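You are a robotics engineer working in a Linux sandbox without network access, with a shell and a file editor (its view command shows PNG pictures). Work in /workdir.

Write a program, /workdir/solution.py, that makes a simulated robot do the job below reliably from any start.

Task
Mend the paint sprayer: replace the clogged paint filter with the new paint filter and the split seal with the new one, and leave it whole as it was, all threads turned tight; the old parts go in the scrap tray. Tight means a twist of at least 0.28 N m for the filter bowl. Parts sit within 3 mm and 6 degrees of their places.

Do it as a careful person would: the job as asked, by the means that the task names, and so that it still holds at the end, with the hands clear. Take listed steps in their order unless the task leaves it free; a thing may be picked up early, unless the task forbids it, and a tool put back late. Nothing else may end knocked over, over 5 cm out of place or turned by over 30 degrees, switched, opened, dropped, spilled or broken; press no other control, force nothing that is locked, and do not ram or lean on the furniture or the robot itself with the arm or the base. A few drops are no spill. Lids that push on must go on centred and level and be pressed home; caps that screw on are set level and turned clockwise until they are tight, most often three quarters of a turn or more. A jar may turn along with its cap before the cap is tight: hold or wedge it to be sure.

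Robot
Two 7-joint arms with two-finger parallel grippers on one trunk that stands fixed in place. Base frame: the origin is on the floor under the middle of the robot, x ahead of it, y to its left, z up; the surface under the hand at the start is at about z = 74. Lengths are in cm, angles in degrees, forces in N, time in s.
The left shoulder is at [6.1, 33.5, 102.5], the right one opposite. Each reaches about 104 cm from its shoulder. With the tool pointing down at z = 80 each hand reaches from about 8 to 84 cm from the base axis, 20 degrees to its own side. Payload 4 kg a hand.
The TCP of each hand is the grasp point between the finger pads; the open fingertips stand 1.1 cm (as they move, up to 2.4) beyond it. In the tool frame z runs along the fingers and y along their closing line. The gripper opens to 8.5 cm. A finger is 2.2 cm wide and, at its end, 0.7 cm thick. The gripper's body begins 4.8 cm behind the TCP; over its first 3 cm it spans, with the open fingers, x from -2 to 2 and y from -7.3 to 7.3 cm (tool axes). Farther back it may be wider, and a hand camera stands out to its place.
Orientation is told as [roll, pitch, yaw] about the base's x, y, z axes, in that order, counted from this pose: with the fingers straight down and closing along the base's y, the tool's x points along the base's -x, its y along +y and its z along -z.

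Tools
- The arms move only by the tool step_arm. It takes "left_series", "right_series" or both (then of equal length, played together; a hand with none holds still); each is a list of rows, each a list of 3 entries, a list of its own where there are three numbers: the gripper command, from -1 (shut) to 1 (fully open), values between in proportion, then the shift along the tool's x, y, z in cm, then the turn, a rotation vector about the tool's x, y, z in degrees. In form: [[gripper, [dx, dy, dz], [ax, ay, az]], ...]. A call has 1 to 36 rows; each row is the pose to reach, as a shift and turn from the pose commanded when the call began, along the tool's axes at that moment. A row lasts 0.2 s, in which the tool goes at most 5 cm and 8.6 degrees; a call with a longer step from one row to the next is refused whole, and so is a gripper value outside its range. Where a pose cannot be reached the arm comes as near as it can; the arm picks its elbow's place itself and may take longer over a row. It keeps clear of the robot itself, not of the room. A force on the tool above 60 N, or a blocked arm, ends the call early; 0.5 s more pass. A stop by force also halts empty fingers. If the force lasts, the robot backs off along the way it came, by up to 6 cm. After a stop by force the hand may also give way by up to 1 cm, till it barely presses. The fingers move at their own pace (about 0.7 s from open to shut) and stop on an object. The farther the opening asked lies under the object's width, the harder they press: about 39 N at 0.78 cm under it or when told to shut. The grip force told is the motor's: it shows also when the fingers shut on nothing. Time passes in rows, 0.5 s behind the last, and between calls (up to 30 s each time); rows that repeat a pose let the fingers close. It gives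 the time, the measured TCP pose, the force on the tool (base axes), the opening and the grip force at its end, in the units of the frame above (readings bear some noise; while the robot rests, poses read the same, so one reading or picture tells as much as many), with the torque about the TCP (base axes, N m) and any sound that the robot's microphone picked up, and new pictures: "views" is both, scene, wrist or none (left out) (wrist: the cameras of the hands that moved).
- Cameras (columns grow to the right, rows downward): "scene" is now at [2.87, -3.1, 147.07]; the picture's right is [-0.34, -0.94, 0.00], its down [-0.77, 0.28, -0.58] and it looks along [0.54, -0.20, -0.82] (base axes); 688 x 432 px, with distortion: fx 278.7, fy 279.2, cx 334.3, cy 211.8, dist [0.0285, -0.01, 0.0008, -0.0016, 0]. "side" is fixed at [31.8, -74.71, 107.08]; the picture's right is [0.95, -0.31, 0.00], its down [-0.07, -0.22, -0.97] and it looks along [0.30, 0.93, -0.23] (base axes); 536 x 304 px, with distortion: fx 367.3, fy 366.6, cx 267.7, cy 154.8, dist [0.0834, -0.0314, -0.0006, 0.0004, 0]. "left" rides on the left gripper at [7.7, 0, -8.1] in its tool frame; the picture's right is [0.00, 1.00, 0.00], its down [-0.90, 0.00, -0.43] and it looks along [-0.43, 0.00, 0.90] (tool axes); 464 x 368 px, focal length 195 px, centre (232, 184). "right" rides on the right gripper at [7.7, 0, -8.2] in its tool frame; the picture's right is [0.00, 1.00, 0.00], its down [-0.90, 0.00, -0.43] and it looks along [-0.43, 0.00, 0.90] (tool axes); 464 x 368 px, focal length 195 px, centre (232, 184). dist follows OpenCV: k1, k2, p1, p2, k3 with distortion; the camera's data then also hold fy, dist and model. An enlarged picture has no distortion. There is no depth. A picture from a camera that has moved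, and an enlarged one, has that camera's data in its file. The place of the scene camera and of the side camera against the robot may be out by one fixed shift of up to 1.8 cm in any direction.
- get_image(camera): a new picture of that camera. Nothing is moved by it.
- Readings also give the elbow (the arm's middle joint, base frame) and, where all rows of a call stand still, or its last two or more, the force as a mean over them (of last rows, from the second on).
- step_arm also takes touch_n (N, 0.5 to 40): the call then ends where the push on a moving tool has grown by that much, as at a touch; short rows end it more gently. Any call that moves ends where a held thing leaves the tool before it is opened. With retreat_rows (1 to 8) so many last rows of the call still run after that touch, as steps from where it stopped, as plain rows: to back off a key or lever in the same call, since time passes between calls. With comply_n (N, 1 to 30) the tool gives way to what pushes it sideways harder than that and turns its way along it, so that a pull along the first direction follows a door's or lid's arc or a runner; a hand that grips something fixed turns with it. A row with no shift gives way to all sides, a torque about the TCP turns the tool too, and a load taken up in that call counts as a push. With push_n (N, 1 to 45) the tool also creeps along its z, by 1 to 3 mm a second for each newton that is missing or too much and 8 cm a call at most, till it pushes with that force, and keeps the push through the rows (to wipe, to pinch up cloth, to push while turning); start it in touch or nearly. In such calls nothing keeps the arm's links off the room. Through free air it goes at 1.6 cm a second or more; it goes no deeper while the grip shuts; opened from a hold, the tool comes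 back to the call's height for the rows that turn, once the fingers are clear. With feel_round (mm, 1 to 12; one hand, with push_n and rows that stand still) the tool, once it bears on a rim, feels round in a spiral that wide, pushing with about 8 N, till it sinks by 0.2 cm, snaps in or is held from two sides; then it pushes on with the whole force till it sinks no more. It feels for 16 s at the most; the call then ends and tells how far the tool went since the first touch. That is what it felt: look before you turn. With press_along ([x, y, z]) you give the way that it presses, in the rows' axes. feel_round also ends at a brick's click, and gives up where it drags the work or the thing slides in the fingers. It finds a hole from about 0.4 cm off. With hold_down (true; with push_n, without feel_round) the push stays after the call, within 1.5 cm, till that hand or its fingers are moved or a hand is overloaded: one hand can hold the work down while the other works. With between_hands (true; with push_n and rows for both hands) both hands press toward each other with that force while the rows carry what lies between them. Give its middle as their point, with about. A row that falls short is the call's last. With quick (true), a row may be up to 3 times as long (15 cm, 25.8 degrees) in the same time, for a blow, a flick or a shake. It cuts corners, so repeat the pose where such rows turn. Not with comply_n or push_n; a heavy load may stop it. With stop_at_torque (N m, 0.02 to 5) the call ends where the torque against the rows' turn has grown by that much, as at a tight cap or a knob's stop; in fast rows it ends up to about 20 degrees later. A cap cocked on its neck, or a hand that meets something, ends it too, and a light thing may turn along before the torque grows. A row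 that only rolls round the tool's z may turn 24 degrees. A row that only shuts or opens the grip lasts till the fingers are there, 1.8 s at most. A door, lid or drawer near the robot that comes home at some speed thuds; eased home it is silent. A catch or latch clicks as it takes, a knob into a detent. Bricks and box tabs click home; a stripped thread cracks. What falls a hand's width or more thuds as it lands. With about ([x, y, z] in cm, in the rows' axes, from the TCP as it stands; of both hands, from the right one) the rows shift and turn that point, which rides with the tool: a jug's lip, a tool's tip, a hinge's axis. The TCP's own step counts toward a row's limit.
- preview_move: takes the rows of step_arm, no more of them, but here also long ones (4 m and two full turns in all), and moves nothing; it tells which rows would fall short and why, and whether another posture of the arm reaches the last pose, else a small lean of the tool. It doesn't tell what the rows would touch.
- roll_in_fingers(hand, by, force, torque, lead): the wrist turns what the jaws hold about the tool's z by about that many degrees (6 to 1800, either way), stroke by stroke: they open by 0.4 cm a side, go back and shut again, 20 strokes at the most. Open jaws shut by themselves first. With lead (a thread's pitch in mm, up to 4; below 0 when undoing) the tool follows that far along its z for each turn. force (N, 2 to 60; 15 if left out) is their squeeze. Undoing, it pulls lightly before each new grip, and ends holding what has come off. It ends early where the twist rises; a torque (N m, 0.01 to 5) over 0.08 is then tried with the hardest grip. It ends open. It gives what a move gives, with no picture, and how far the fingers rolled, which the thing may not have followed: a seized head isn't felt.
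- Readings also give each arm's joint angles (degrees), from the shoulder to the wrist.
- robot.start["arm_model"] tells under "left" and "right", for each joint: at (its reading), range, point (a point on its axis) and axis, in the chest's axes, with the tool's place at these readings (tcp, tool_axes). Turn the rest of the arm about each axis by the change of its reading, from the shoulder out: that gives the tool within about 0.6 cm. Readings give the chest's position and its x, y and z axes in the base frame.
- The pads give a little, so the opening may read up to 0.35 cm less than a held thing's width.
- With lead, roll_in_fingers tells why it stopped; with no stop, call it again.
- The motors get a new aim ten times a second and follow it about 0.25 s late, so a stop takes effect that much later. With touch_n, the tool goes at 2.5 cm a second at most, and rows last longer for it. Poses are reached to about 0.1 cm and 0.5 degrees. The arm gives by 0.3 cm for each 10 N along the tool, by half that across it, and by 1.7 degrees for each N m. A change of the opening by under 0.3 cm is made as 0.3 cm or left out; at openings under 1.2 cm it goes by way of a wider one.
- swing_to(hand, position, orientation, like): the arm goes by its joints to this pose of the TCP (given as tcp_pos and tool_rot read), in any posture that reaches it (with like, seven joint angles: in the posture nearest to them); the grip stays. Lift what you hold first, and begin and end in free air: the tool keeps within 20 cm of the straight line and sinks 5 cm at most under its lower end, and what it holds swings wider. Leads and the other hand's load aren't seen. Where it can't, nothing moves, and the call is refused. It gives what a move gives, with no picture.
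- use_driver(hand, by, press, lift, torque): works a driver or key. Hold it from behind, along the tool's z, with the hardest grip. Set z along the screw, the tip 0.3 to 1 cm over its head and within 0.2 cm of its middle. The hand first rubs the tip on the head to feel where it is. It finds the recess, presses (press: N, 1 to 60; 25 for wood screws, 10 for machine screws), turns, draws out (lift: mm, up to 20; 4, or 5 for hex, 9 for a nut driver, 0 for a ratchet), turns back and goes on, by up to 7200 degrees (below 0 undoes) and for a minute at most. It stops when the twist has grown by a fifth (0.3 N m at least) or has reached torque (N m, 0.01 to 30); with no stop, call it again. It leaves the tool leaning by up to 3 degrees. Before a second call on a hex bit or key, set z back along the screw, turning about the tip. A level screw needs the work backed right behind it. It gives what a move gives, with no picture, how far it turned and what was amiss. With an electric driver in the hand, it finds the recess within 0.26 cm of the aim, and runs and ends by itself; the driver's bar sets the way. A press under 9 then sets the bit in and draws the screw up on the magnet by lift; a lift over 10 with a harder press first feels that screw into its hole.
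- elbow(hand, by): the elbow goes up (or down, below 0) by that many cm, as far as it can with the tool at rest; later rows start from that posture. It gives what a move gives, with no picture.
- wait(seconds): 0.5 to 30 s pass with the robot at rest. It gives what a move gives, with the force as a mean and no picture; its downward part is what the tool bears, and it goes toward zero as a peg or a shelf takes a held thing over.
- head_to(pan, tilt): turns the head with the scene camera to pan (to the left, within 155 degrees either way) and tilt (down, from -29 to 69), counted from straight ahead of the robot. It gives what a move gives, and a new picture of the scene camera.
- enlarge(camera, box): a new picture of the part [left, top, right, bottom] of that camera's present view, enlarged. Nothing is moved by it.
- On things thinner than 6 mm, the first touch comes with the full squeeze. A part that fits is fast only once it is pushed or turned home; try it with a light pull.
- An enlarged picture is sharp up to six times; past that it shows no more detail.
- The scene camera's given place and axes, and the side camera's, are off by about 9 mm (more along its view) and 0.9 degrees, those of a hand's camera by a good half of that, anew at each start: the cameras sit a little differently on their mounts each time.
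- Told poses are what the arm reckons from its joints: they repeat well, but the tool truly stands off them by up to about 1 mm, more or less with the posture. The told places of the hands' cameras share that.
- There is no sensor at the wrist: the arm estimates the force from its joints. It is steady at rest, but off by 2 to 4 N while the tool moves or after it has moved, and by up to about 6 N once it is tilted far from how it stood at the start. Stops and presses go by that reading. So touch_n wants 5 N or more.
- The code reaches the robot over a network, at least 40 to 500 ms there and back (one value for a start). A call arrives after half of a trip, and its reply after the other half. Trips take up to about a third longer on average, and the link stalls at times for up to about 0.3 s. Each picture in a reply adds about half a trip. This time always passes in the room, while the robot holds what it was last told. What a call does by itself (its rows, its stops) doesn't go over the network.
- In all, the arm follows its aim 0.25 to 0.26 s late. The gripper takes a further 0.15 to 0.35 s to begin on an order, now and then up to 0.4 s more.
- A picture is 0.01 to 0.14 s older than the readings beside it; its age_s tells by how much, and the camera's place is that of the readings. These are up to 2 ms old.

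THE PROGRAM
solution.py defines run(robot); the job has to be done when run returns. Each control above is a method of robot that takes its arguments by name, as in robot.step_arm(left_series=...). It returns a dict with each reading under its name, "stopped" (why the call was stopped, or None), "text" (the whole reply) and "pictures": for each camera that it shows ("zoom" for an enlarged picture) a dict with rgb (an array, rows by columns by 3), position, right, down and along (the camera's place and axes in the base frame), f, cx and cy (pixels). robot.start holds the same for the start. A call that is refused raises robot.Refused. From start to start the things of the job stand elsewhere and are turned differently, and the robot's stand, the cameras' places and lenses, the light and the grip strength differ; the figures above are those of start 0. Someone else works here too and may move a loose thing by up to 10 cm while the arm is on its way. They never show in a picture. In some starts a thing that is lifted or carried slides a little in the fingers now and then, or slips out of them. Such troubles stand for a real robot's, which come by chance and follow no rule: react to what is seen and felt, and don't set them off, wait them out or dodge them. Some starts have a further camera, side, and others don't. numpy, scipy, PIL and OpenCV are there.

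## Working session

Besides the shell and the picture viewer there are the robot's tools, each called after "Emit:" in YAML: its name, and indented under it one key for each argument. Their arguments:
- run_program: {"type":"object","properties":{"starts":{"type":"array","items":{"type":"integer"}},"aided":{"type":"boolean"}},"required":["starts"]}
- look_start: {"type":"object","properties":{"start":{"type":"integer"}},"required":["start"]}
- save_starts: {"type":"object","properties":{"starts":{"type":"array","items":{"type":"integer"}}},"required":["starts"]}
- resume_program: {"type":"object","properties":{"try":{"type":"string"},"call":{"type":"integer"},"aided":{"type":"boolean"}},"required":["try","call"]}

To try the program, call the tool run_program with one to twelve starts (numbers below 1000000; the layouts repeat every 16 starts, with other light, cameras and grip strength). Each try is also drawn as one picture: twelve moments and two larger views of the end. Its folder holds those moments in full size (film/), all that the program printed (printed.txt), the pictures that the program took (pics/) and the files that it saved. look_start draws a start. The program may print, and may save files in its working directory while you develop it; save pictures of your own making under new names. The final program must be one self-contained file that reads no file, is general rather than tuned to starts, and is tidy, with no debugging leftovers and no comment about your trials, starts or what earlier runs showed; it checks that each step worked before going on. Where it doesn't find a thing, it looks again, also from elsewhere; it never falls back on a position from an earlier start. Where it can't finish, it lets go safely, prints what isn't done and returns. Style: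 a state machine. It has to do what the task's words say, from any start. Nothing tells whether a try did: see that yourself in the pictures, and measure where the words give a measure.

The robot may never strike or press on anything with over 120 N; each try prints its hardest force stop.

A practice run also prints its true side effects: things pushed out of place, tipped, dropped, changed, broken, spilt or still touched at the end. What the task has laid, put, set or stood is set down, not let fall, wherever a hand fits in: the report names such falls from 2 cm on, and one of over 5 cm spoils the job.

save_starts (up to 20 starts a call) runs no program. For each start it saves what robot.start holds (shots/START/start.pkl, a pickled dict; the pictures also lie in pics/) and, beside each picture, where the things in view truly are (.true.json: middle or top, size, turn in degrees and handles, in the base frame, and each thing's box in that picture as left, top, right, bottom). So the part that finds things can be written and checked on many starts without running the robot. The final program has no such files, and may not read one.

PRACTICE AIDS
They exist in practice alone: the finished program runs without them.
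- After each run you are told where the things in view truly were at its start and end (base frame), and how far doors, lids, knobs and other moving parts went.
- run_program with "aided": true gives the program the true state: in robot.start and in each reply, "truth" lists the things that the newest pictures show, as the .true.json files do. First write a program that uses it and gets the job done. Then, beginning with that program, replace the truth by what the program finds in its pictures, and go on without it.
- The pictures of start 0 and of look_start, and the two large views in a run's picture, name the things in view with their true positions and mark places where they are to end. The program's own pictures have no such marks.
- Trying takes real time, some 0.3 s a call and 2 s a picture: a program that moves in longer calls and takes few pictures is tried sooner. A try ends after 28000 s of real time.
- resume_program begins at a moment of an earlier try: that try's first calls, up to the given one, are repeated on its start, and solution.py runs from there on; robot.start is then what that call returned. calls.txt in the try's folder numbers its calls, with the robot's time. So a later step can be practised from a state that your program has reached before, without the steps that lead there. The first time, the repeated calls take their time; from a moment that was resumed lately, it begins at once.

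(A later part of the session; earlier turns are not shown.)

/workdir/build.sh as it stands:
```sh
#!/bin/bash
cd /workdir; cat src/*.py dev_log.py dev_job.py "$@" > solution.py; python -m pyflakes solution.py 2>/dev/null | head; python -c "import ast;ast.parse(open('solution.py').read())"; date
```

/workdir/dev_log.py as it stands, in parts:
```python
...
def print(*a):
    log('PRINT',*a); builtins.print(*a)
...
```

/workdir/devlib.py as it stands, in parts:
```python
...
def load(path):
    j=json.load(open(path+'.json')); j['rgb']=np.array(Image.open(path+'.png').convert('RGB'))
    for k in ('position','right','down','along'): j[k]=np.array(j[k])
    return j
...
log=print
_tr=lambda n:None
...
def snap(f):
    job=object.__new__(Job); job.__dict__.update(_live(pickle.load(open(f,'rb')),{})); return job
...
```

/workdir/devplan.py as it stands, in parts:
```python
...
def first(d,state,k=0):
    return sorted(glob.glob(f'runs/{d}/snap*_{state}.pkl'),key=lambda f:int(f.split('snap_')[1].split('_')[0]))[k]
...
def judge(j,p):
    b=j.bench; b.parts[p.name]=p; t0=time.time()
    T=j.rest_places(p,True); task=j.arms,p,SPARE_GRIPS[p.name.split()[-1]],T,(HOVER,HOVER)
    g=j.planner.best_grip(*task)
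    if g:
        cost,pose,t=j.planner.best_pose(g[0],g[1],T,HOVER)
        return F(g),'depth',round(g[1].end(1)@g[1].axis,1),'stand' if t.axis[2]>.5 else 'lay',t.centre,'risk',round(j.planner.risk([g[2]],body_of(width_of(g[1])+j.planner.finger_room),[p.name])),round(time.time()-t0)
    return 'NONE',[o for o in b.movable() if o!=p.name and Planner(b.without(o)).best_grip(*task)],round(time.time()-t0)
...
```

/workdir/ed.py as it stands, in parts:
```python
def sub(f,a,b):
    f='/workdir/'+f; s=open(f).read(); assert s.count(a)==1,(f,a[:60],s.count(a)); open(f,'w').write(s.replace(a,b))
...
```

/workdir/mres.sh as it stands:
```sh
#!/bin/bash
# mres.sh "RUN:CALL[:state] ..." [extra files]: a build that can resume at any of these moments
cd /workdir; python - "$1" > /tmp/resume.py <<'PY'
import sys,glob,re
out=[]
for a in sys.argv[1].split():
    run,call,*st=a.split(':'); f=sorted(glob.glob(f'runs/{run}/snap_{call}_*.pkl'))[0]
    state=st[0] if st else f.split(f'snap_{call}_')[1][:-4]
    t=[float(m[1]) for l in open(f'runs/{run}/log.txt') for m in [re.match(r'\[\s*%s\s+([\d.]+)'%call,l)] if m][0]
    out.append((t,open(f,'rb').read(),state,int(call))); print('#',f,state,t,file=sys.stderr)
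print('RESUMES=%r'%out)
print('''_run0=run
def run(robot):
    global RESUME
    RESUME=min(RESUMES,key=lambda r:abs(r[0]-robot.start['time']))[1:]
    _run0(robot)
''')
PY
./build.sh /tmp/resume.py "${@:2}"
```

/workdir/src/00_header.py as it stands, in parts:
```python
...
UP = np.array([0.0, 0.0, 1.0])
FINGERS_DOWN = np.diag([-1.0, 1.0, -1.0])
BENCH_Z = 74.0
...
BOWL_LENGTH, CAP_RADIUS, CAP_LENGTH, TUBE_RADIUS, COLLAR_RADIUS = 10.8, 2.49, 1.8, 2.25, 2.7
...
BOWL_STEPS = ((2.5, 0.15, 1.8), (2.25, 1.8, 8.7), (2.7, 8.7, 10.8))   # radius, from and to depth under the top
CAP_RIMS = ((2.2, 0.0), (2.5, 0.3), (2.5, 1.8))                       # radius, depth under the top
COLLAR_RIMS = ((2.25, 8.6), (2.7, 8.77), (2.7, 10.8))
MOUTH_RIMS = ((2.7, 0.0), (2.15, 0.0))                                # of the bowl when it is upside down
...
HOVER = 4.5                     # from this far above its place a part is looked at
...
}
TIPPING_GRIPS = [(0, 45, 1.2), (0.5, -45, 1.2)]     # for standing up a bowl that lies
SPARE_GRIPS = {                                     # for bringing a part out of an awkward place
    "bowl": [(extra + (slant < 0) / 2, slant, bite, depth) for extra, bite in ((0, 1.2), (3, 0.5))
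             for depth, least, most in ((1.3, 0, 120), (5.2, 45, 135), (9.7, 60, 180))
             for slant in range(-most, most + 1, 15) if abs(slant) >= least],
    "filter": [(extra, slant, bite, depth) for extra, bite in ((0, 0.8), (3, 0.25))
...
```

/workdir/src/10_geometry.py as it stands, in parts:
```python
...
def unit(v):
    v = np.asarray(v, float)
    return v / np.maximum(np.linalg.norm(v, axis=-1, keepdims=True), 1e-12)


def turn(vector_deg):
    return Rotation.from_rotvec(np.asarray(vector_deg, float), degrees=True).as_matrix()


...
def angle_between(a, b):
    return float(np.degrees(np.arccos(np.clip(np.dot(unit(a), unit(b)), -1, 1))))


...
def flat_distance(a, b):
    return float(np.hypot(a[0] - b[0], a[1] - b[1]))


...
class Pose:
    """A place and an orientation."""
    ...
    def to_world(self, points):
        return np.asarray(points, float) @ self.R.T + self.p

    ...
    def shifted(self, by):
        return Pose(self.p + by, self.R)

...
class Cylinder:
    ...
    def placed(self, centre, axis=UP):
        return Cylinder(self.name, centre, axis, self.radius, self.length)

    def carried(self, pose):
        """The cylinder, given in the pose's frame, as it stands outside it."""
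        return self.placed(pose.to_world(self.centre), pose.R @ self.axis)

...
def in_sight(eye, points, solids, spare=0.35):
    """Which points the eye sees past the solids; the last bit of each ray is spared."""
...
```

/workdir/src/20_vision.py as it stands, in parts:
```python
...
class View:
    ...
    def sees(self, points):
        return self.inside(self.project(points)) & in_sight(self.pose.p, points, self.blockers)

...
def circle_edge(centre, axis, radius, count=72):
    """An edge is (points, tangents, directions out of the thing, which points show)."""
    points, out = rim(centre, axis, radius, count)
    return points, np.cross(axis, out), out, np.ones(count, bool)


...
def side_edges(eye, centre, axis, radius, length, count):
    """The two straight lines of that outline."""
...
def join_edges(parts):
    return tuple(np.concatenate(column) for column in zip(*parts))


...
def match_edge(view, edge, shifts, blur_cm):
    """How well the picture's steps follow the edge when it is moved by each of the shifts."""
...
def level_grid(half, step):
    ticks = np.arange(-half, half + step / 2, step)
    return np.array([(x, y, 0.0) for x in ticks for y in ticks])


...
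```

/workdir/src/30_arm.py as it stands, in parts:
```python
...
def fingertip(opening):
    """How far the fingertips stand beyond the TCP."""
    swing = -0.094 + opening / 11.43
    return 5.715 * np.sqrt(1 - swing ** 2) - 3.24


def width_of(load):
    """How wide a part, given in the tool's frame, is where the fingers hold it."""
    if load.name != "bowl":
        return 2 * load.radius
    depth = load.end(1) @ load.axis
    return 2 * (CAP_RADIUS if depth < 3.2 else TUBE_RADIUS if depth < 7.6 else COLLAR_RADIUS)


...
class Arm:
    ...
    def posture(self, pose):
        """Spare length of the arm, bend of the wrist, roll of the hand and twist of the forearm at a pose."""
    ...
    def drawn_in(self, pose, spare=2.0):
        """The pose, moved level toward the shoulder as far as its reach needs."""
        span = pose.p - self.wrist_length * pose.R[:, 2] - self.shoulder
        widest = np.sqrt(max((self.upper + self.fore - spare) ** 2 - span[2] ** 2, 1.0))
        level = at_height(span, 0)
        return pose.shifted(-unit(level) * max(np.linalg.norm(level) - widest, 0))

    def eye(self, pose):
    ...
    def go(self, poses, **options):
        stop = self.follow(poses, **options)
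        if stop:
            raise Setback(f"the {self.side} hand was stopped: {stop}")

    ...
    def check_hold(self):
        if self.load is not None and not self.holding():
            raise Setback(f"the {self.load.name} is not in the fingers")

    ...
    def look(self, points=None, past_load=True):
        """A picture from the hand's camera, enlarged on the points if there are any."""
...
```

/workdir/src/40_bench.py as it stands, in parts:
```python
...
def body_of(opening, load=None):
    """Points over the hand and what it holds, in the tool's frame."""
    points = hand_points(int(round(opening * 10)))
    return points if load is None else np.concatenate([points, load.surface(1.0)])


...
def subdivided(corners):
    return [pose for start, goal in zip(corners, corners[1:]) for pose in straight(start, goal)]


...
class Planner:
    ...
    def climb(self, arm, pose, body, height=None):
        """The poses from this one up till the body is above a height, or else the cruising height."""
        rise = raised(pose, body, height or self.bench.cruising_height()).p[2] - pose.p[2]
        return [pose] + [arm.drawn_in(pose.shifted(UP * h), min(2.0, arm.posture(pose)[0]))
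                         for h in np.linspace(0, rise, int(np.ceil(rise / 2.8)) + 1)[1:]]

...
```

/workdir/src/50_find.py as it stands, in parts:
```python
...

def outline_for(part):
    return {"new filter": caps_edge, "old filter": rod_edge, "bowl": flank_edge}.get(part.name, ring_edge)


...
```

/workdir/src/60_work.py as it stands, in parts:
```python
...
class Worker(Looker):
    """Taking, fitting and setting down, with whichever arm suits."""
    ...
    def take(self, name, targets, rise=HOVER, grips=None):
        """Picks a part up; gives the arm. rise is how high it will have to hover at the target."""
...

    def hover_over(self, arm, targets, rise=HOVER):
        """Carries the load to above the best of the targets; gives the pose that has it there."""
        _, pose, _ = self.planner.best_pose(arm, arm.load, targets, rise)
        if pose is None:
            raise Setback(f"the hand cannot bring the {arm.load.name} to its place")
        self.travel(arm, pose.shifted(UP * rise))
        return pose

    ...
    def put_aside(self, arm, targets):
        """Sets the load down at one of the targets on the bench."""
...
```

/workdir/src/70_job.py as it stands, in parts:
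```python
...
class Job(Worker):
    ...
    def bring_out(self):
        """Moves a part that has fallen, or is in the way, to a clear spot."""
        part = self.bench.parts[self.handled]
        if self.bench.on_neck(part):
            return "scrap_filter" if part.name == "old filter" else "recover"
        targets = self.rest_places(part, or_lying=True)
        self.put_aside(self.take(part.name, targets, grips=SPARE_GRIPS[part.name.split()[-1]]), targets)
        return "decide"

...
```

Emit:
resume_program:
  try: "055_start404"
  call: 250

```text
start 404: the program ran to its end; ended at 571 s after 0 calls; force stops 0; side effects: sprayer filter on the floor; picture: runs/057_start404/film.png
truly, at the start (base frame, cm): new seal middle [66.5, -7.5, 76.6], turned 180.0 degrees; new paint filter middle [72.0, 1.2, 75.2], turned 1.0 degrees; filter bowl middle [59.0, 5.0, 84.6], turned -90.0 degrees; scrap tray top [52.1, -17.2, 74.4], turned -82.0 degrees; scrap tray middle [52.1, -17.2, 75.5], turned -82.0 degrees; tub of joint compound middle [52.0, -57.0, 93.5], turned -76.0 degrees
truly, at the end (base frame, cm): new seal middle [59.0, 4.9, 81.0], turned -136.0 degrees; new paint filter middle [56.9, -15.2, 1.2], turned -90.0 degrees; filter bowl middle [58.4, 29.7, 79.4], turned -102.0 degrees; clogged paint filter middle [53.4, -18.8, 75.6], turned -172.0 degrees; split seal middle [49.1, -17.7, 74.6], turned -135.0 degrees; scrap tray top [52.1, -17.2, 74.4], turned -82.0 degrees; tub of joint compound middle [52.0, -57.0, 93.5], turned -76.0 degrees; countertop sample middle [55.0, 39.5, 74.9], turned 3.0 degrees; door sample middle [70.0, 39.5, 74.9], turned -4.0 degrees; brown mailer right inner wall middle [59.0, 49.8, 74.1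], turned to 0.0 degrees (shut 90.0, open 0.0); brown mailer right wall top middle [59.0, 53.3, 74.1], turned to 0.0 degrees (shut 90.0, open 0.0); brown mailer right outer wall middle [59.0, 56.9, 74.1], turned to 0.0 degrees (shut 90.0, open 0.0); brown mailer right back ear middle [68.3, 57.7, 74.1], turned to 0.0 degrees (shut 90.0, open 0.0); cup of water middle [51.0, -77.0, 93.5], turned -86.0 degrees; brown mailer right front ear middle [49.8, 57.7, 74.1], turned to -0.0 degrees (shut 90.0, open 0.0); brown mailer right lid wing middle [77.7, 58.8, 74.1], turned to 0.0 degrees (shut 90.0, open 0.0)
truly, parts that move: brown mailer right inner wall turns from 90 (shut) to 0 (open) degrees: 0 at the start, 0 to 0 on the way, 0 at the end; brown mailer right wall top turns from 90 (shut) to 0 (open) degrees: 0 at the start, 0 to 0 on the way, 0 at the end; brown mailer right front ear turns from 90 (shut) to 0 (open) degrees: -0 at the start, -0 to -0 on the way, -0 at the end; brown mailer right outer wall turns from 90 (shut) to 0 (open) degrees: 0 at the start, 0 to 0 on the way, 0 at the end; brown mailer right back ear turns from 90 (shut) to 0 (open) degrees: 0 at the start, 0 to 0 on the way, 0 at the end; brown mailer right lid wing turns from 90 (shut) to 0 (open) degrees: 0 at the start, 0 to 0 on the way, 0 at the end
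{'left_tcp_pos': [61.11, 31.48, 97.31], 'left_tool_rot': [-0.7, 28.8, 30.4], 'left_contact_force': [1.7, 1.1, -0.7], 'left_mean force': [1.75, 1.02, -0.39], 'left_wrist_torque': [0.08, 0.29, 0.1], 'left_opening': 7.04, 'left_grasp_force': 0.1, 'left_joint angles': [-10.3, 62.4, -25.1, 26.1, 5.3, 117.5, 144.3], 'left_elbow': [42.51, 40.2, 122.19]}
time: 570.8
left_tcp_pos: [61.11, 31.48, 97.31]
left_tool_rot: [-0.7, 28.8, 30.4]
left_contact_force: [1.7, 1.1, -0.7]
left_mean force: [1.75, 1.02, -0.39]
left_wrist_torque: [0.08, 0.29, 0.1]
left_opening: 7.04
left_grasp_force: 0.1
left_joint angles: [-10.3, 62.4, -25.1, 26.1, 5.3, 117.5, 144.3]
left_elbow: [42.51, 40.2, 122.19]
right_tcp_pos: [43.16, -46.04, 111.01]
right_tool_rot: [0.0, 0.0, -84.7]
right_contact_force: [1.2, -0.6, -0.6]
right_mean force: [1.31, -0.54, -0.6]
right_wrist_torque: [0.06, 0.19, -0.07]
right_opening: 4.0
right_grasp_force: 0.0
right_joint angles: [10.9, 12.0, 39
```

```bash
cd /workdir && python - <<'E'
from ed import *
sub('src/00_header.py','''TIPPING_GRIPS = [(0, 45, 1.2), (0.5, -45, 1.2)]     # for standing up a bowl that lies
SPARE_GRIPS = {                                     # for bringing a part out of an awkward place
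    "bowl": [(extra + (slant < 0) / 2, slant, bite, depth) for extra, bite in ((0, 1.2), (3, 0.5))
             for depth, least, most in ((1.3, 0, 120), (5.2, 45, 135), (9.7, 60, 180))
             for slant in range(-most, most + 1, 15) if abs(slant) >= least],''',
'''TIPPING_GRIPS = [(0, 45, 1.2, 5.2), (0.5, -45, 1.2, 5.2)]     # for standing up a bowl that lies
SPARE_GRIPS = {                 # for bringing a part out of an awkward place; by an end, the bowl may swing
    "bowl": [(extra + swing * abs(np.sin(np.radians(slant))) + (slant < 0) / 2, slant, bite, depth)
             for extra, bite in ((0, 1.2), (3, 0.5))
             for depth, swing, least, most in ((1.3, 5, 0, 120), (5.2, 0, 45, 135), (9.7, 25, 60, 180))
             for slant in range(-most, most + 1, 15) if abs(slant) >= least],''')
sub('src/30_arm.py','''        """The pose, moved level toward the shoulder as far as its reach needs."""''','''        """The pose, moved level toward the shoulder as far as the arm's length and the wrist's bend need."""''')
sub('src/30_arm.py','''        return pose.shifted(-unit(level) * max(np.linalg.norm(level) - widest, 0))
''','''        for back in max(np.linalg.norm(level) - widest, 0) + np.arange(0, 10, 0.5):
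            near = pose.shifted(-unit(level) * back)
            if self.posture(near)[1] < 112:
                break
        return near
''')
sub('src/50_find.py','''def outline_for(part):''','''def whole_edge(eye, bowl):
    """The edges of the bowl that an eye sees, on whichever side it is."""
    steps = [Cylinder("bowl", bowl.end(1) - bowl.axis * (start + end) / 2, bowl.axis, radius, end - start)
             for radius, start, end in BOWL_STEPS]
    rims = CAP_RIMS + COLLAR_RIMS + tuple((radius, BOWL_LENGTH) for radius, _ in MOUTH_RIMS)
    points, tangents, out, shown = join_edges(
        [side_edges(eye, step.centre, step.axis, step.radius, step.length, int(3 * step.length)) for step in steps]
        + [circle_edge(bowl.end(1) - depth * bowl.axis, bowl.axis, radius, 40) for radius, depth in set(rims)])
    cores = [Cylinder("bowl", step.centre, step.axis, step.radius - 0.1, step.length - 0.1) for step in steps]
    return points, tangents, out, shown & in_sight(eye, points, cores)


def measure_swing(view, load):
    """The bowl in the tool's frame, swung about the fingers' closing line as far as the picture shows."""
    pads = UP * (fingertip(width_of(load)) - 1.0)
    pivot = load.centre + load.axis * np.dot(pads - load.centre, load.axis)

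    def match(swung):
        points, tangents, out, shown = whole_edge(view.pose.p, swung.carried(view.tool))
        return match_edge(view, (points, tangents, out, shown & view.sees(points)), level_grid(0.2, 0.2), 0.12).max()

    turns = [turn([0, angle, 0]) for angle in range(-120, 121, 3)]
    swings = [load.placed(pivot + R @ (load.centre - pivot), R @ load.axis) for R in turns]
    return max((swung for swung in swings if (swung.centre - load.centre) @ view.tool.R[2] < 0.3), key=match)


def outline_for(part):''')
sub('src/60_work.py','''    def hover_over(self, arm, targets, rise=HOVER):''','''    def has_swung(self, arm):
        """If the bowl is held off its balance, lifts it till it could hang free and sees whether it has swung."""
        before = arm.load
        if flat_distance(before.carried(arm.pose).centre, arm.pose.to_world(UP)) < 2.0:
            return False
        arm.go(subdivided(self.planner.climb(arm, arm.pose, body_of(arm.opening), BENCH_Z + BOWL_LENGTH + 1.0)))
        arm.check_hold()
        arm.load = measure_swing(arm.look(past_load=False), before)
        log('swing',round(angle_between(arm.load.axis, before.axis)),arm.load.carried(arm.pose).centre,arm.load.carried(arm.pose).axis,'truth',_tr('bowl'))
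        return angle_between(arm.load.axis, before.axis) > 10

    def hover_over(self, arm, targets, rise=HOVER):''')
sub('src/70_job.py','''        self.put_aside(self.take(part.name, targets, grips=SPARE_GRIPS[part.name.split()[-1]]), targets)
''','''        arm = self.take(part.name, targets, grips=SPARE_GRIPS[part.name.split()[-1]])
        if part.name == "bowl" and self.has_swung(arm):
            hanging = UP * np.sign(arm.load.carried(arm.pose).axis[2])
            targets = [(cost, target.placed(target.centre, hanging)) for cost, target in targets if target.axis[2] > 0.5]
        self.put_aside(arm, targets)
''')
E
cat > t49.py <<'E'
from devlib import *
from devplan import first
j=snap(first('054_start8','take_off_bowl')); arm=j.arms[1]
p=Pose([61.11, 31.48, 97.31],Rotation.from_euler('xyz',[-0.7, 28.8, 30.4],degrees=True).as_matrix()@FINGERS_DOWN)
print(np.round(arm.posture(p),1))
for h in (0,3,6,9): q=arm.drawn_in(p.shifted(UP*h)); print(q.p,np.round(arm.posture(q),1))
E
python t49.py
```

```text
[  2.1 116.9 147.5   5.8]
[59.12 31.31 97.31] [  4.  111.3 148.1   5.6]
[ 57.18  31.14 100.31] [  4.8 111.9 147.5   6. ]
[ 54.49  30.91 103.31] [  6.1 111.7 146.9   6.5]
[ 51.15  30.62 106.31] [  7.8 111.5 146.4   7. ]
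```

```bash
cd /workdir && cat > t50.py <<'E'
from devlib import *
for f in sorted(glob.glob('runs/05[34]_start*/snap*_bring_out.pkl')):
    j=snap(f); p=j.bench.parts.get(j.handled)
    if j.handled=='bowl' and j.tries['bring_out']<=1:
        g=j.planner
        print(f,p.centre,p.axis,'front',round(j.bench.front))
E
python t50.py
```

```text
runs/053_start0/snap_103_bring_out.pkl [63.14 10.61 78.71] [-0.88  0.05  0.47] front 44
runs/053_start11/snap_101_bring_out.pkl [69.54  1.   77.64] [ 0.18 -0.96  0.2 ] front 46
runs/053_start2/snap_119_bring_out.pkl [77.66 30.54 76.49] [ 0.85 -0.52  0.  ] front 53
runs/053_start3/snap_96_bring_out.pkl [74.01 -6.14 76.49] [ 0.91 -0.41  0.  ] front 52
runs/053_start4/snap_94_bring_out.pkl [74.87  5.66 76.49] [1.   0.06 0.  ] front 45
runs/053_start6/snap_101_bring_out.pkl [71.03 -2.98 77.27] [ 0.49 -0.84  0.24] front 45
runs/053_start7/snap_128_bring_out.pkl [80.49 33.78 76.49] [-0.69 -0.73  0.  ] front 45
runs/053_start9/snap_132_bring_out.pkl [80.86 -6.63 76.49] [-0.43  0.9   0.  ] front 44
runs/054_start2/snap_230_bring_out.pkl [68.77 11.97 76.89] [ 0.13 -0.99  0.  ] front 53
runs/054_start300/snap_118_bring_out.pkl [51.29 -0.85 76.49] [-0.28  0.96  0.  ] front 44
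runs/054_start303/snap_134_bring_out.pkl [82.83  2.36 76.49] [-1.   -0.01  0.  ] front 47
runs/054_start304/snap_87_bring_out.pkl [73.14  7.83 76.49] [ 1.   -0.07  0.  ] front 44
runs/054_start305/snap_90_bring_out.pkl [74.45  6.99 76.49] [ 0.99 -0.14  0.  ] front 44
runs/054_start309/snap_215_bring_out.pkl [61.15 -8.69 76.49] [-0.13 -0.99  0.  ] front 46
runs/054_start314/snap_211_bring_out.pkl [68.37  2.15 76.49] [-0.99  0.12  0.  ] front 45
runs/054_start8/snap_217_bring_out.pkl [72.87  7.25 76.49] [1.   0.08 0.  ] front 46
```

```bash
cd /workdir && cat > t51.py <<'E'
from devplan import *
from multiprocessing import Pool
def one(f):
    j=snap(f); p=j.bench.parts.get(j.handled)
    if j.handled=='bowl' and j.tries['bring_out']<=1:
        return f,p.centre,judge(j,p)
with Pool(8) as P:
    for r in P.map(one,sorted(glob.glob('runs/05[34]_start*/snap*_bring_out.pkl'))):
        if r: print(*r)
E
nproc; time python t51.py
cat > x_swing.py <<'E'

# ===== dev: the first spare grip on the bowl is by an end, and weak
DEPTH=9.7
_take=Worker.take
_n=[]
def take(self,name,targets,rise=HOVER,grips=None):
    global SQUEEZE
    if name=='bowl' and grips and not _n:
        _n.append(1); SQUEEZE=0.3
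        d=DEPTH if DEV.n%2 else 11-DEPTH
        grips=[(g[0]+100*(abs(g[3]-d)>1),*g[1:]) for g in grips]
    try: arm=_take(self,name,targets,rise,grips)
    finally: SQUEEZE=0.9
    log('TAKEN',name,round(arm.load.end(1)@arm.load.axis,1),arm.opening)
    return arm
Worker.take=take
_pob=Job.put_on_bowl
def stop(self):
    log('END at',self.bench.parts['bowl'].centre,self.bench.parts['bowl'].axis,'truth',_tr('bowl')); return 'end'
Job.put_on_bowl=Job.scrap_filter=Job.scrap_seal=stop
E
```

```text
2
runs/053_start0/snap_103_bring_out.pkl [63.14 10.61 78.71] ('NONE', [], 22)
runs/053_start11/snap_101_bring_out.pkl [69.54  1.   77.64] (('right', 'slant', -60, [3.55, 0.0, 3.68], [18.0, 3.0, 0.0], -79), 'depth', np.float64(0.5), 'stand', array([ 64. , -14. ,  79.4]), 'risk', 2, 33)
runs/053_start2/snap_119_bring_out.pkl [77.66 30.54 76.49] (('left', 'slant', 120, [3.72, 0.0, 3.78], [-27.0, -19.0, 0.0], 153), 'depth', np.float64(10.5), 'lay', array([ 64. , -14. ,  76.6]), 'risk', 13, 12)
runs/053_start3/snap_96_bring_out.pkl [74.01 -6.14 76.49] (('right', 'slant', 105, [-0.19, 0.0, 1.58], [-6.0, -14.0, 0.0], 156), 'depth', np.float64(5.6), 'lay', array([ 60. , -26. ,  76.6]), 'risk', 5, 23)
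runs/053_start4/snap_94_bring_out.pkl [74.87  5.66 76.49] (('right', 'slant', 105, [-0.19, 0.0, 1.58], [16.0, -14.0, 0.0], -178), 'depth', np.float64(5.6), 'lay', array([ 68. , -18. ,  76.6]), 'risk', 4, 29)
runs/053_start6/snap_101_bring_out.pkl [71.03 -2.98 77.27] (('right', 'slant', -60, [3.55, 0.0, 3.68], [21.0, -3.0, 0.0], -54), 'depth', np.float64(0.5), 'stand', array([ 68. , -18. ,  79.4]), 'risk', 3, 21)
runs/053_start7/snap_128_bring_out.pkl [80.49 33.78 76.49] ('NONE', [], 19)
runs/053_start9/snap_132_bring_out.pkl [80.86 -6.63 76.49] (('left', 'slant', -60, [3.55, 0.0, 3.68], [-27.0, -13.0, 0.0], 116), 'depth', np.float64(0.5), 'stand', array([68. ,  6. , 79.4]), 'risk', 1, 17)
runs/054_start2/snap_230_bring_out.pkl [68.77 11.97 76.89] (('right', 'slant', -60, [3.55, 0.0, 3.68], [30.0, 4.0, 0.0], -82), 'depth', np.float64(0.5), 'stand', array([ 68. , -14. ,  79.4]), 'risk', 16, 17)
runs/054_start300/snap_118_bring_out.pkl [51.29 -0.85 76.49] (('right', 'slant', 60, [-3.55, 0.0, 3.68], [-25.0, -21.0, 0.0], -78), 'depth', np.float64(0.5), 'stand', array([ 68. , -22. ,  79.4]), 'risk', 2, 25)
runs/054_start303/snap_134_bring_out.pkl [82.83  2.36 76.49] (('right', 'slant', 45, [-0.14, 0.0, 1.07], [1.0, -45.0, 0.0], 1), 'depth', np.float64(4.5), 'stand', array([68. ,  6. , 79.4]), 'risk', 2, 20)
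runs/054_start304/snap_87_bring_out.pkl [73.14  7.83 76.49] (('right', 'slant', 90, [-0.2, 0.0, 1.63], [30.0, -2.0, 0.0], 176), 'depth', np.float64(5.2), 'lay', array([ 64. , -18. ,  76.6]), 'risk', 6, 21)
runs/054_start305/snap_90_bring_out.pkl [74.45  6.99 76.49] (('right', 'slant', 105, [-0.19, 0.0, 1.58], [12.0, -17.0, 0.0], 170), 'depth', np.float64(5.6), 'lay', array([ 64. , -18. ,  76.6]), 'risk', 3, 28)
runs/054_start309/snap_215_bring_out.pkl [61.15 -8.69 76.49] (('right', 'slant', 60, [3.72, 0.0, -0.52], [32.0, 10.0, 0.0], 79), 'depth', np.float64(8.9), 'lay', array([72. , -2. , 76.6]), 'risk', 10, 17)
runs/054_start314/snap_211_bring_out.pkl [68.37  2.15 76.49] (('right', 'slant', -75, [0.19, 0.0, 1.68], [13.0, -17.0, 0.0], 171), 'depth', np.float64(4.8), 'lay', array([ 68. , -18. ,  76.6]), 'risk', 1, 26)
runs/054_start8/snap_217_bring_out.pkl [72.87  7.25 76.49] (('right', 'slant', 105, [-0.19, 0.0, 1.58], [16.0, -14.0, 0.0], -178), 'depth', np.float64(5.6), 'lay', array([ 68. , -18. ,  76.6]), 'risk', 1, 23)
real	0m50.930s
user	1m37.959s
sys	0m0.189s
```

```bash
cd /workdir && sed -i 's/d=DEPTH if DEV.n%2 else 11-DEPTH/d=1.3 if RESUME[2] in (118,96) else 9.7/' x_swing.py && ./mres.sh "053_start4:94 054_start304:87 054_start300:118 053_start2:119 053_start3:96" x_swing.py
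```

```text
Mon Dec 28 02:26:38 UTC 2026# runs/053_start4/snap_94_bring_out.pkl bring_out 320.2
# runs/054_start304/snap_87_bring_out.pkl bring_out 314.3
# runs/054_start300/snap_118_bring_out.pkl bring_out 435.4
# runs/053_start2/snap_119_bring_out.pkl bring_out 439.1
# runs/053_start3/snap_96_bring_out.pkl bring_out 351.7
```

Emit:
resume_program:
  try: "053_start4"
  call: 94
  aided: true

```text
start 4: the program crashed; ended at 327 s after 3 calls; force stops 0; side effects: none; picture: runs/058_start4/film.png
truly, at the start (base frame, cm): new seal middle [66.5, -7.5, 76.6], turned 180.0 degrees; new paint filter middle [72.0, 1.2, 75.2], turned 1.0 degrees; filter bowl middle [59.0, 5.0, 84.6], turned -90.0 degrees; scrap tray top [52.1, -17.2, 74.4], turned -82.0 degrees; scrap tray middle [52.1, -17.2, 75.5], turned -82.0 degrees; tub of joint compound middle [52.0, -57.0, 93.5], turned -76.0 degrees
truly, at the end (base frame, cm): new seal middle [66.5, -7.5, 76.6], turned 180.0 degrees; new paint filter middle [72.6, -0.6, 75.2], turned 2.0 degrees; filter bowl middle [75.0, 5.8, 76.6], turned 97.0 degrees; clogged paint filter middle [59.0, 5.0, 84.4], turned -90.0 degrees; split seal middle [59.1, 4.9, 81.0], turned -90.0 degrees; scrap tray top [52.1, -17.2, 74.4], turned -82.0 degrees; tub of joint compound middle [52.0, -57.0, 93.5], turned -76.0 degrees; countertop sample middle [55.0, 39.5, 74.9], turned 3.0 degrees; cup of water middle [51.0, -77.0, 93.5], turned -86.0 degrees; brown mailer right inner wall middle [59.0, 49.8, 74.1], turned to 0.0 degrees (shut 90.0, open 0.0); door sample middle [70.0, 39.5, 74.9], turned -4.0 degrees; brown mailer right wall top middle [59.0, 53.3, 74.1], turned to 0.0 degrees (shut 90.0, open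 0.0); brown mailer right front ear middle [49.8, 57.7, 74.1], turned to -0.0 degrees (shut 90.0, open 0.0); brown mailer right outer wall middle [59.0, 56.9, 74.1], turned to 0.0 degrees (shut 90.0, open 0.0); brown mailer right back ear middle [68.3, 57.7, 74.1], turned to 0.0 degrees (shut 90.0, open 0.0)
truly, parts that move: brown mailer right front ear turns from 90 (shut) to 0 (open) degrees: -0 at the start, -0 to -0 on the way, -0 at the end; brown mailer right inner wall turns from 90 (shut) to 0 (open) degrees: 0 at the start, 0 to 0 on the way, 0 at the end; brown mailer right wall top turns from 90 (shut) to 0 (open) degrees: 0 at the start, 0 to 0 on the way, 0 at the end; brown mailer right outer wall turns from 90 (shut) to 0 (open) degrees: 0 at the start, 0 to 0 on the way, 0 at the end; brown mailer front wall turns from 90 (shut) to 0 (open) degrees: 0 at the start, 0 to 0 on the way, 0 at the end; brown mailer right back ear turns from 90 (shut) to 0 (open) degrees: 0 at the start, 0 to 0 on the way, 0 at the end
Traceback (most recent call last):
  File "solution.py", line 2367, in run
    _run0(robot)
    ~~~~~^^^^^^^
  File "solution.py", line 2360, in run
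    job.run(RESUME[1])
    ~~~~~~~^^^^^^^^^^^
  File "solution.py", line 1986, in run
    state = getattr(self, state)()
  File "solution.py", line 2060, in bring_out
    targets = self.rest_places(part, or_lying=True)
  File "solution.py", line 1845, in rest_places
    targets = self.planner.handy(self.arms, standing, GRIPS[part.name])
  File "solution.py", line 1052, in handy
    least = self.best_pose(arm, load_for(target, *grip), [(cost + extra, target)], HOVER, least)[0]
            ~~~~~~~~~~~~~~^^^^^^^^^^^^^^^^^^^^^^^^^^^^^^^^^^^^^^^^^^^^^^^^^^^^^^^^^^^^^^^^^^^^^^
  File "solution.py", line 1024, in best_pose
    for snag in self.bench.snags)
                ^^^^^^^^^^^^^^^^
AttributeError: 'Bench' object has no attribute 'snags'
```

Emit:
resume_program:
  try: "054_start300"
  call: 118
  aided: true

```text
start 300: the program ran to its end; ended at 513 s after 31 calls; force stops 0; side effects: none; picture: runs/059_start300/film.png
truly, at the start (base frame, cm): new seal middle [66.5, -12.5, 76.6], turned 180.0 degrees; new paint filter middle [66.0, 4.1, 77.6], turned -125.0 degrees; filter bowl middle [59.0, 0.0, 84.6], turned -90.0 degrees; scrap tray top [52.1, -20.4, 74.4], turned -78.0 degrees; scrap tray middle [52.1, -20.4, 75.5], turned -78.0 degrees
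truly, at the end (base frame, cm): new seal middle [66.5, -12.5, 76.6], turned 180.0 degrees; new paint filter middle [66.0, 4.1, 77.6], turned -125.0 degrees; filter bowl middle [49.1, 14.4, 79.4], turned -116.0 degrees; clogged paint filter middle [59.0, 0.0, 84.4], turned -90.0 degrees; split seal middle [59.0, -0.1, 81.0], turned -89.0 degrees; scrap tray top [52.1, -20.4, 74.4], turned -78.0 degrees; countertop sample middle [55.0, 34.5, 74.9], turned 3.0 degrees; door sample middle [70.0, 34.5, 74.9], turned -4.0 degrees; brown mailer right inner wall middle [59.0, 44.8, 74.1], turned to 0.0 degrees (shut 90.0, open 0.0); brown mailer right front ear middle [49.8, 52.7, 74.1], turned to -0.0 degrees (shut 90.0, open 0.0); scrap tray middle [52.1, -20.4, 75.5], turned -78.0 degrees; brown mailer right wall top middle [59.0, 48.3, 74.1], turned to 0.0 degrees (shut 90.0, open 0.0); brown mailer right outer wall middle [59.0, 51.9, 74.1], turned to 0.0 degrees (shut 90.0, open 0.0); brown mailer front wall middle [49.7, 65.0, 74.1], turned to 0.0 degrees (shut 90.0, open 0.0); brown mailer middle [59.0, 65.0, 74.1], turned -90.0 degrees
truly, parts that move: brown mailer right front ear turns from 90 (shut) to 0 (open) degrees: -0 at the start, -0 to -0 on the way, -0 at the end; brown mailer right inner wall turns from 90 (shut) to 0 (open) degrees: 0 at the start, 0 to 0 on the way, 0 at the end; brown mailer right wall top turns from 90 (shut) to 0 (open) degrees: 0 at the start, 0 to 0 on the way, 0 at the end; brown mailer right outer wall turns from 90 (shut) to 0 (open) degrees: 0 at the start, 0 to 0 on the way, 0 at the end; brown mailer front wall turns from 90 (shut) to 0 (open) degrees: 0 at the start, 0 to 0 on the way, 0 at the end; brown mailer right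 back ear turns from 90 (shut) to 0 (open) degrees: 0 at the start, 0 to 0 on the way, 0 at the end
Not done: the clogged filter is not in the tray; the split seal is not in the tray; the new seal is not fitted; the new filter is not fitted; the bowl is not on; the bowl is not tight.
```

```bash
cd /workdir && for d in $(ls -d runs/05[89]_* runs/06*_* 2>/dev/null); do echo == $d; grep -vE "places|STATE decide" $d/log.txt | cut -c1-220; done
```

```text
== runs/058_start4
[ 94    0.0   1.1] STATE bring_out
[ 97  326.8   1.6] Traceback (most recent call last):
  File "solution.py", line 2360, in run
    job.run(RESUME[1])
    ~~~~~~~^^^^^^^^^^^
  File "solution.py", line 1986, in run
    state = getattr(self, state)()
  File "solution.py", line 2060, in bring_out
    targets = self.planner.handy(self.arms, standing, GRIPS[part.name])
  File "solution.py", line 1052, in handy
    least = self.best_pose(arm, load_for(target, *grip), [(cost + extra, target)], HOVER, least)[0]
            ~~~~~~~~~~~~~~^^^^^^^^^^^^^^^^^^^^^^^^^^^^^^^^^^^^^^^^^^^^^^^^^^^^^^^^^^^^^^^^^^^^^^
  File "solution.py", line 1024, in best_pose
    for snag in self.bench.snags)
                ^^^^^^^^^^^^^^^^
AttributeError: 'Bench' object has no attribute 'snags'

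== runs/059_start300
[118    0.0   1.1] STATE bring_out
[121  443.4  12.8] GRIP bowl right slant 45 centre [-2.9   0.    4.53] at [49.55  4.12 77.6 ] lean [-40. -24.] hd -80 posture [  7.8  88.7 -21.3  48.4] risk 4.6 part [51.29 -0.85 76.49] truth ([50.9, -1.0, 76.6], 91)
[125  466.0  13.0] see bowl [50.91 -0.9  76.43] [-0.28  0.96 -0.  ] 0.55 1 truth ([50.9, -1.0, 76.6], 91)
[134  483.6  13.0] TAKEN bowl 0.1 5.0
[136  485.4  13.4] swing 45 [51.23  0.55 84.59] [-0.37  0.63  0.69] truth ([51.3, 0.3, 84.6], 47)
[137  491.1  13.7] HOVER bowl [49.14 14.4  79.4 ] [0. 0. 1.] lean [0. 0.] hd -150 posture [ 7.7 71.6 23.4 10.5] risk 0.0 open 4.93
[138  491.1  14.8] see bowl [49.55 14.64 83.35] [-0.06 -0.03  1.  ] 0.81 1 truth ([49.5, 14.4, 83.3], 4)
[146  507.9  14.8] LOWER gap 0.61 F [ 0.  -0.8 -3.4] open 4.87
[149  512.2  15.8] see bowl [49.16 14.6  79.42] [-0. -0.  1.] 0.71 1 truth ([49.1, 14.4, 79.4], 0)
[149  512.2  15.8] STATE scrap_filter
[149  512.2  15.8] END at [49.15 14.6  79.4 ] [0. 0. 1.] truth ([49.1, 14.4, 79.4], 0)
[149  512.2  15.8] PRINT Not done: the clogged filter is not in the tray; the split seal is not in the tray; the new seal is not fitted; the new filter is not fitted; the bowl is not on; the bowl is not tight.
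```

```bash
cd /workdir && echo "Bench.snags=[]" >> x_swing.py && ./mres.sh "053_start4:94 054_start304:87 054_start300:118 053_start2:119 053_start3:96" x_swing.py 2>/dev/null
```

```text
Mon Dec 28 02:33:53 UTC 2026
```

Emit:
resume_program:
  try: "053_start4"
  call: 94
  aided: true

```text
start 4: the program ran to its end; ended at 529 s after 88 calls; force stops 0; side effects: none; picture: runs/060_start4/film.png
truly, at the start (base frame, cm): new seal middle [66.5, -7.5, 76.6], turned 180.0 degrees; new paint filter middle [72.0, 1.2, 75.2], turned 1.0 degrees; filter bowl middle [59.0, 5.0, 84.6], turned -90.0 degrees; scrap tray top [52.1, -17.2, 74.4], turned -82.0 degrees; scrap tray middle [52.1, -17.2, 75.5], turned -82.0 degrees; tub of joint compound middle [52.0, -57.0, 93.5], turned -76.0 degrees
truly, at the end (base frame, cm): new seal middle [66.5, -7.5, 76.6], turned 180.0 degrees; new paint filter middle [72.6, -0.6, 75.2], turned 2.0 degrees; filter bowl middle [52.7, -3.6, 79.4], turned 93.0 degrees; clogged paint filter middle [59.0, 5.0, 84.4], turned -90.0 degrees; split seal middle [59.1, 4.9, 81.0], turned -90.0 degrees; scrap tray top [52.1, -17.2, 74.4], turned -82.0 degrees; scrap tray middle [52.1, -17.2, 75.5], turned -82.0 degrees; tub of joint compound middle [52.0, -57.0, 93.5], turned -76.0 degrees; cup of water middle [51.0, -77.0, 93.5], turned -86.0 degrees; leaflet middle [91.0, -1.2, 87.3], turned -97.0 degrees; countertop sample middle [55.0, 39.5, 74.9], turned 3.0 degrees
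truly, parts that move: brown mailer right front ear turns from 90 (shut) to 0 (open) degrees: -0 at the start, -0 to -0 on the way, -0 at the end; brown mailer right inner wall turns from 90 (shut) to 0 (open) degrees: 0 at the start, 0 to 0 on the way, 0 at the end; brown mailer right wall top turns from 90 (shut) to 0 (open) degrees: 0 at the start, 0 to 0 on the way, 0 at the end; brown mailer right outer wall turns from 90 (shut) to 0 (open) degrees: 0 at the start, 0 to 0 on the way, 0 at the end; brown mailer front wall turns from 90 (shut) to 0 (open) degrees: 0 at the start, 0 to 0 on the way, 0 at the end; brown mailer right back ear turns from 90 (shut) to 0 (open) degrees: 0 at the start, 0 to 0 on the way, 0 at the end
Not done: the clogged filter is not in the tray; the split seal is not in the tray; the new seal is not fitted; the new filter is not fitted; the bowl is not on; the bowl is not tight.
```

Emit:
resume_program:
  try: "053_start2"
  call: 119
  aided: true

```text
start 2: the program ran to its end; ended at 678 s after 104 calls; force stops 0; side effects: none; picture: runs/061_start2/film.png
truly, at the start (base frame, cm): new seal middle [66.5, -2.5, 76.6], turned 180.0 degrees; new paint filter middle [75.7, -11.0, 77.6], turned -57.0 degrees; filter bowl middle [59.0, 10.0, 84.6], turned -90.0 degrees; scrap tray top [71.1, 11.4, 74.4], turned 90.0 degrees
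truly, at the end (base frame, cm): new seal middle [66.5, -2.5, 76.6], turned 180.0 degrees; new paint filter middle [75.7, -11.0, 77.6], turned -57.0 degrees; filter bowl middle [57.1, 35.2, 79.4], turned -150.0 degrees; clogged paint filter middle [59.0, 10.0, 84.4], turned -90.0 degrees; split seal middle [59.0, 10.0, 81.0], turned -90.0 degrees; scrap tray top [71.1, 11.4, 74.4], turned 90.0 degrees; countertop sample middle [55.0, 44.5, 74.9], turned 3.0 degrees; door sample middle [70.0, 44.5, 74.9], turned -4.0 degrees; brown mailer right inner wall middle [59.0, 54.8, 74.1], turned to 0.0 degrees (shut 90.0, open 0.0); brown mailer right wall top middle [59.0, 58.3, 74.1], turned to 0.0 degrees (shut 90.0, open 0.0); brown mailer right outer wall middle [59.0, 61.9, 74.1], turned to 0.0 degrees (shut 90.0, open 0.0); scrap tray middle [71.1, 11.4, 75.5], turned 90.0 degrees; brown mailer right front ear middle [49.8, 62.7, 74.1], turned to -0.0 degrees (shut 90.0, open 0.0); brown mailer right back ear middle [68.3, 62.7, 74.1], turned to 0.0 degrees (shut 90.0, open 0.0); brown mailer right lid wing middle [77.8, 63.8, 74.1], turned to 0.0 degrees (shut 90.0, open 0.0); brown mailer middle [59.0, 75.0, 74.1], turned -90.0 degrees
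truly, parts that move: compound mixer paddle turns from 0 (shut) to 360 (open) degrees: -0 at the start, -0 to -0 on the way, -0 at the end; brown mailer right front ear turns from 90 (shut) to 0 (open) degrees: -0 at the start, -0 to -0 on the way, -0 at the end; brown mailer right inner wall turns from 90 (shut) to 0 (open) degrees: 0 at the start, 0 to 0 on the way, 0 at the end; brown mailer right wall top turns from 90 (shut) to 0 (open) degrees: 0 at the start, 0 to 0 on the way, 0 at the end; brown mailer right outer wall turns from 90 (shut) to 0 (open) degrees: 0 at the start, 0 to 0 on the way, 0 at the end; brown mailer right back ear turns from 90 (shut) to 0 (open) degrees: 0 at the start, 0 to 0 on the way, 0 at the end; brown mailer right lid wing turns from 90 (shut) to 0 (open) degrees: 0 at the start, 0 to 0 on the way, 0 at the end; brown mailer front wall turns from 90 (shut) to 0 (open) degrees: 0 at the start, 0 to 0 on the way, 0 at the end
Not done: the clogged filter is not in the tray; the split seal is not in the tray; the new seal is not fitted; the new filter is not fitted; the bowl is not on; the bowl is not tight.
```

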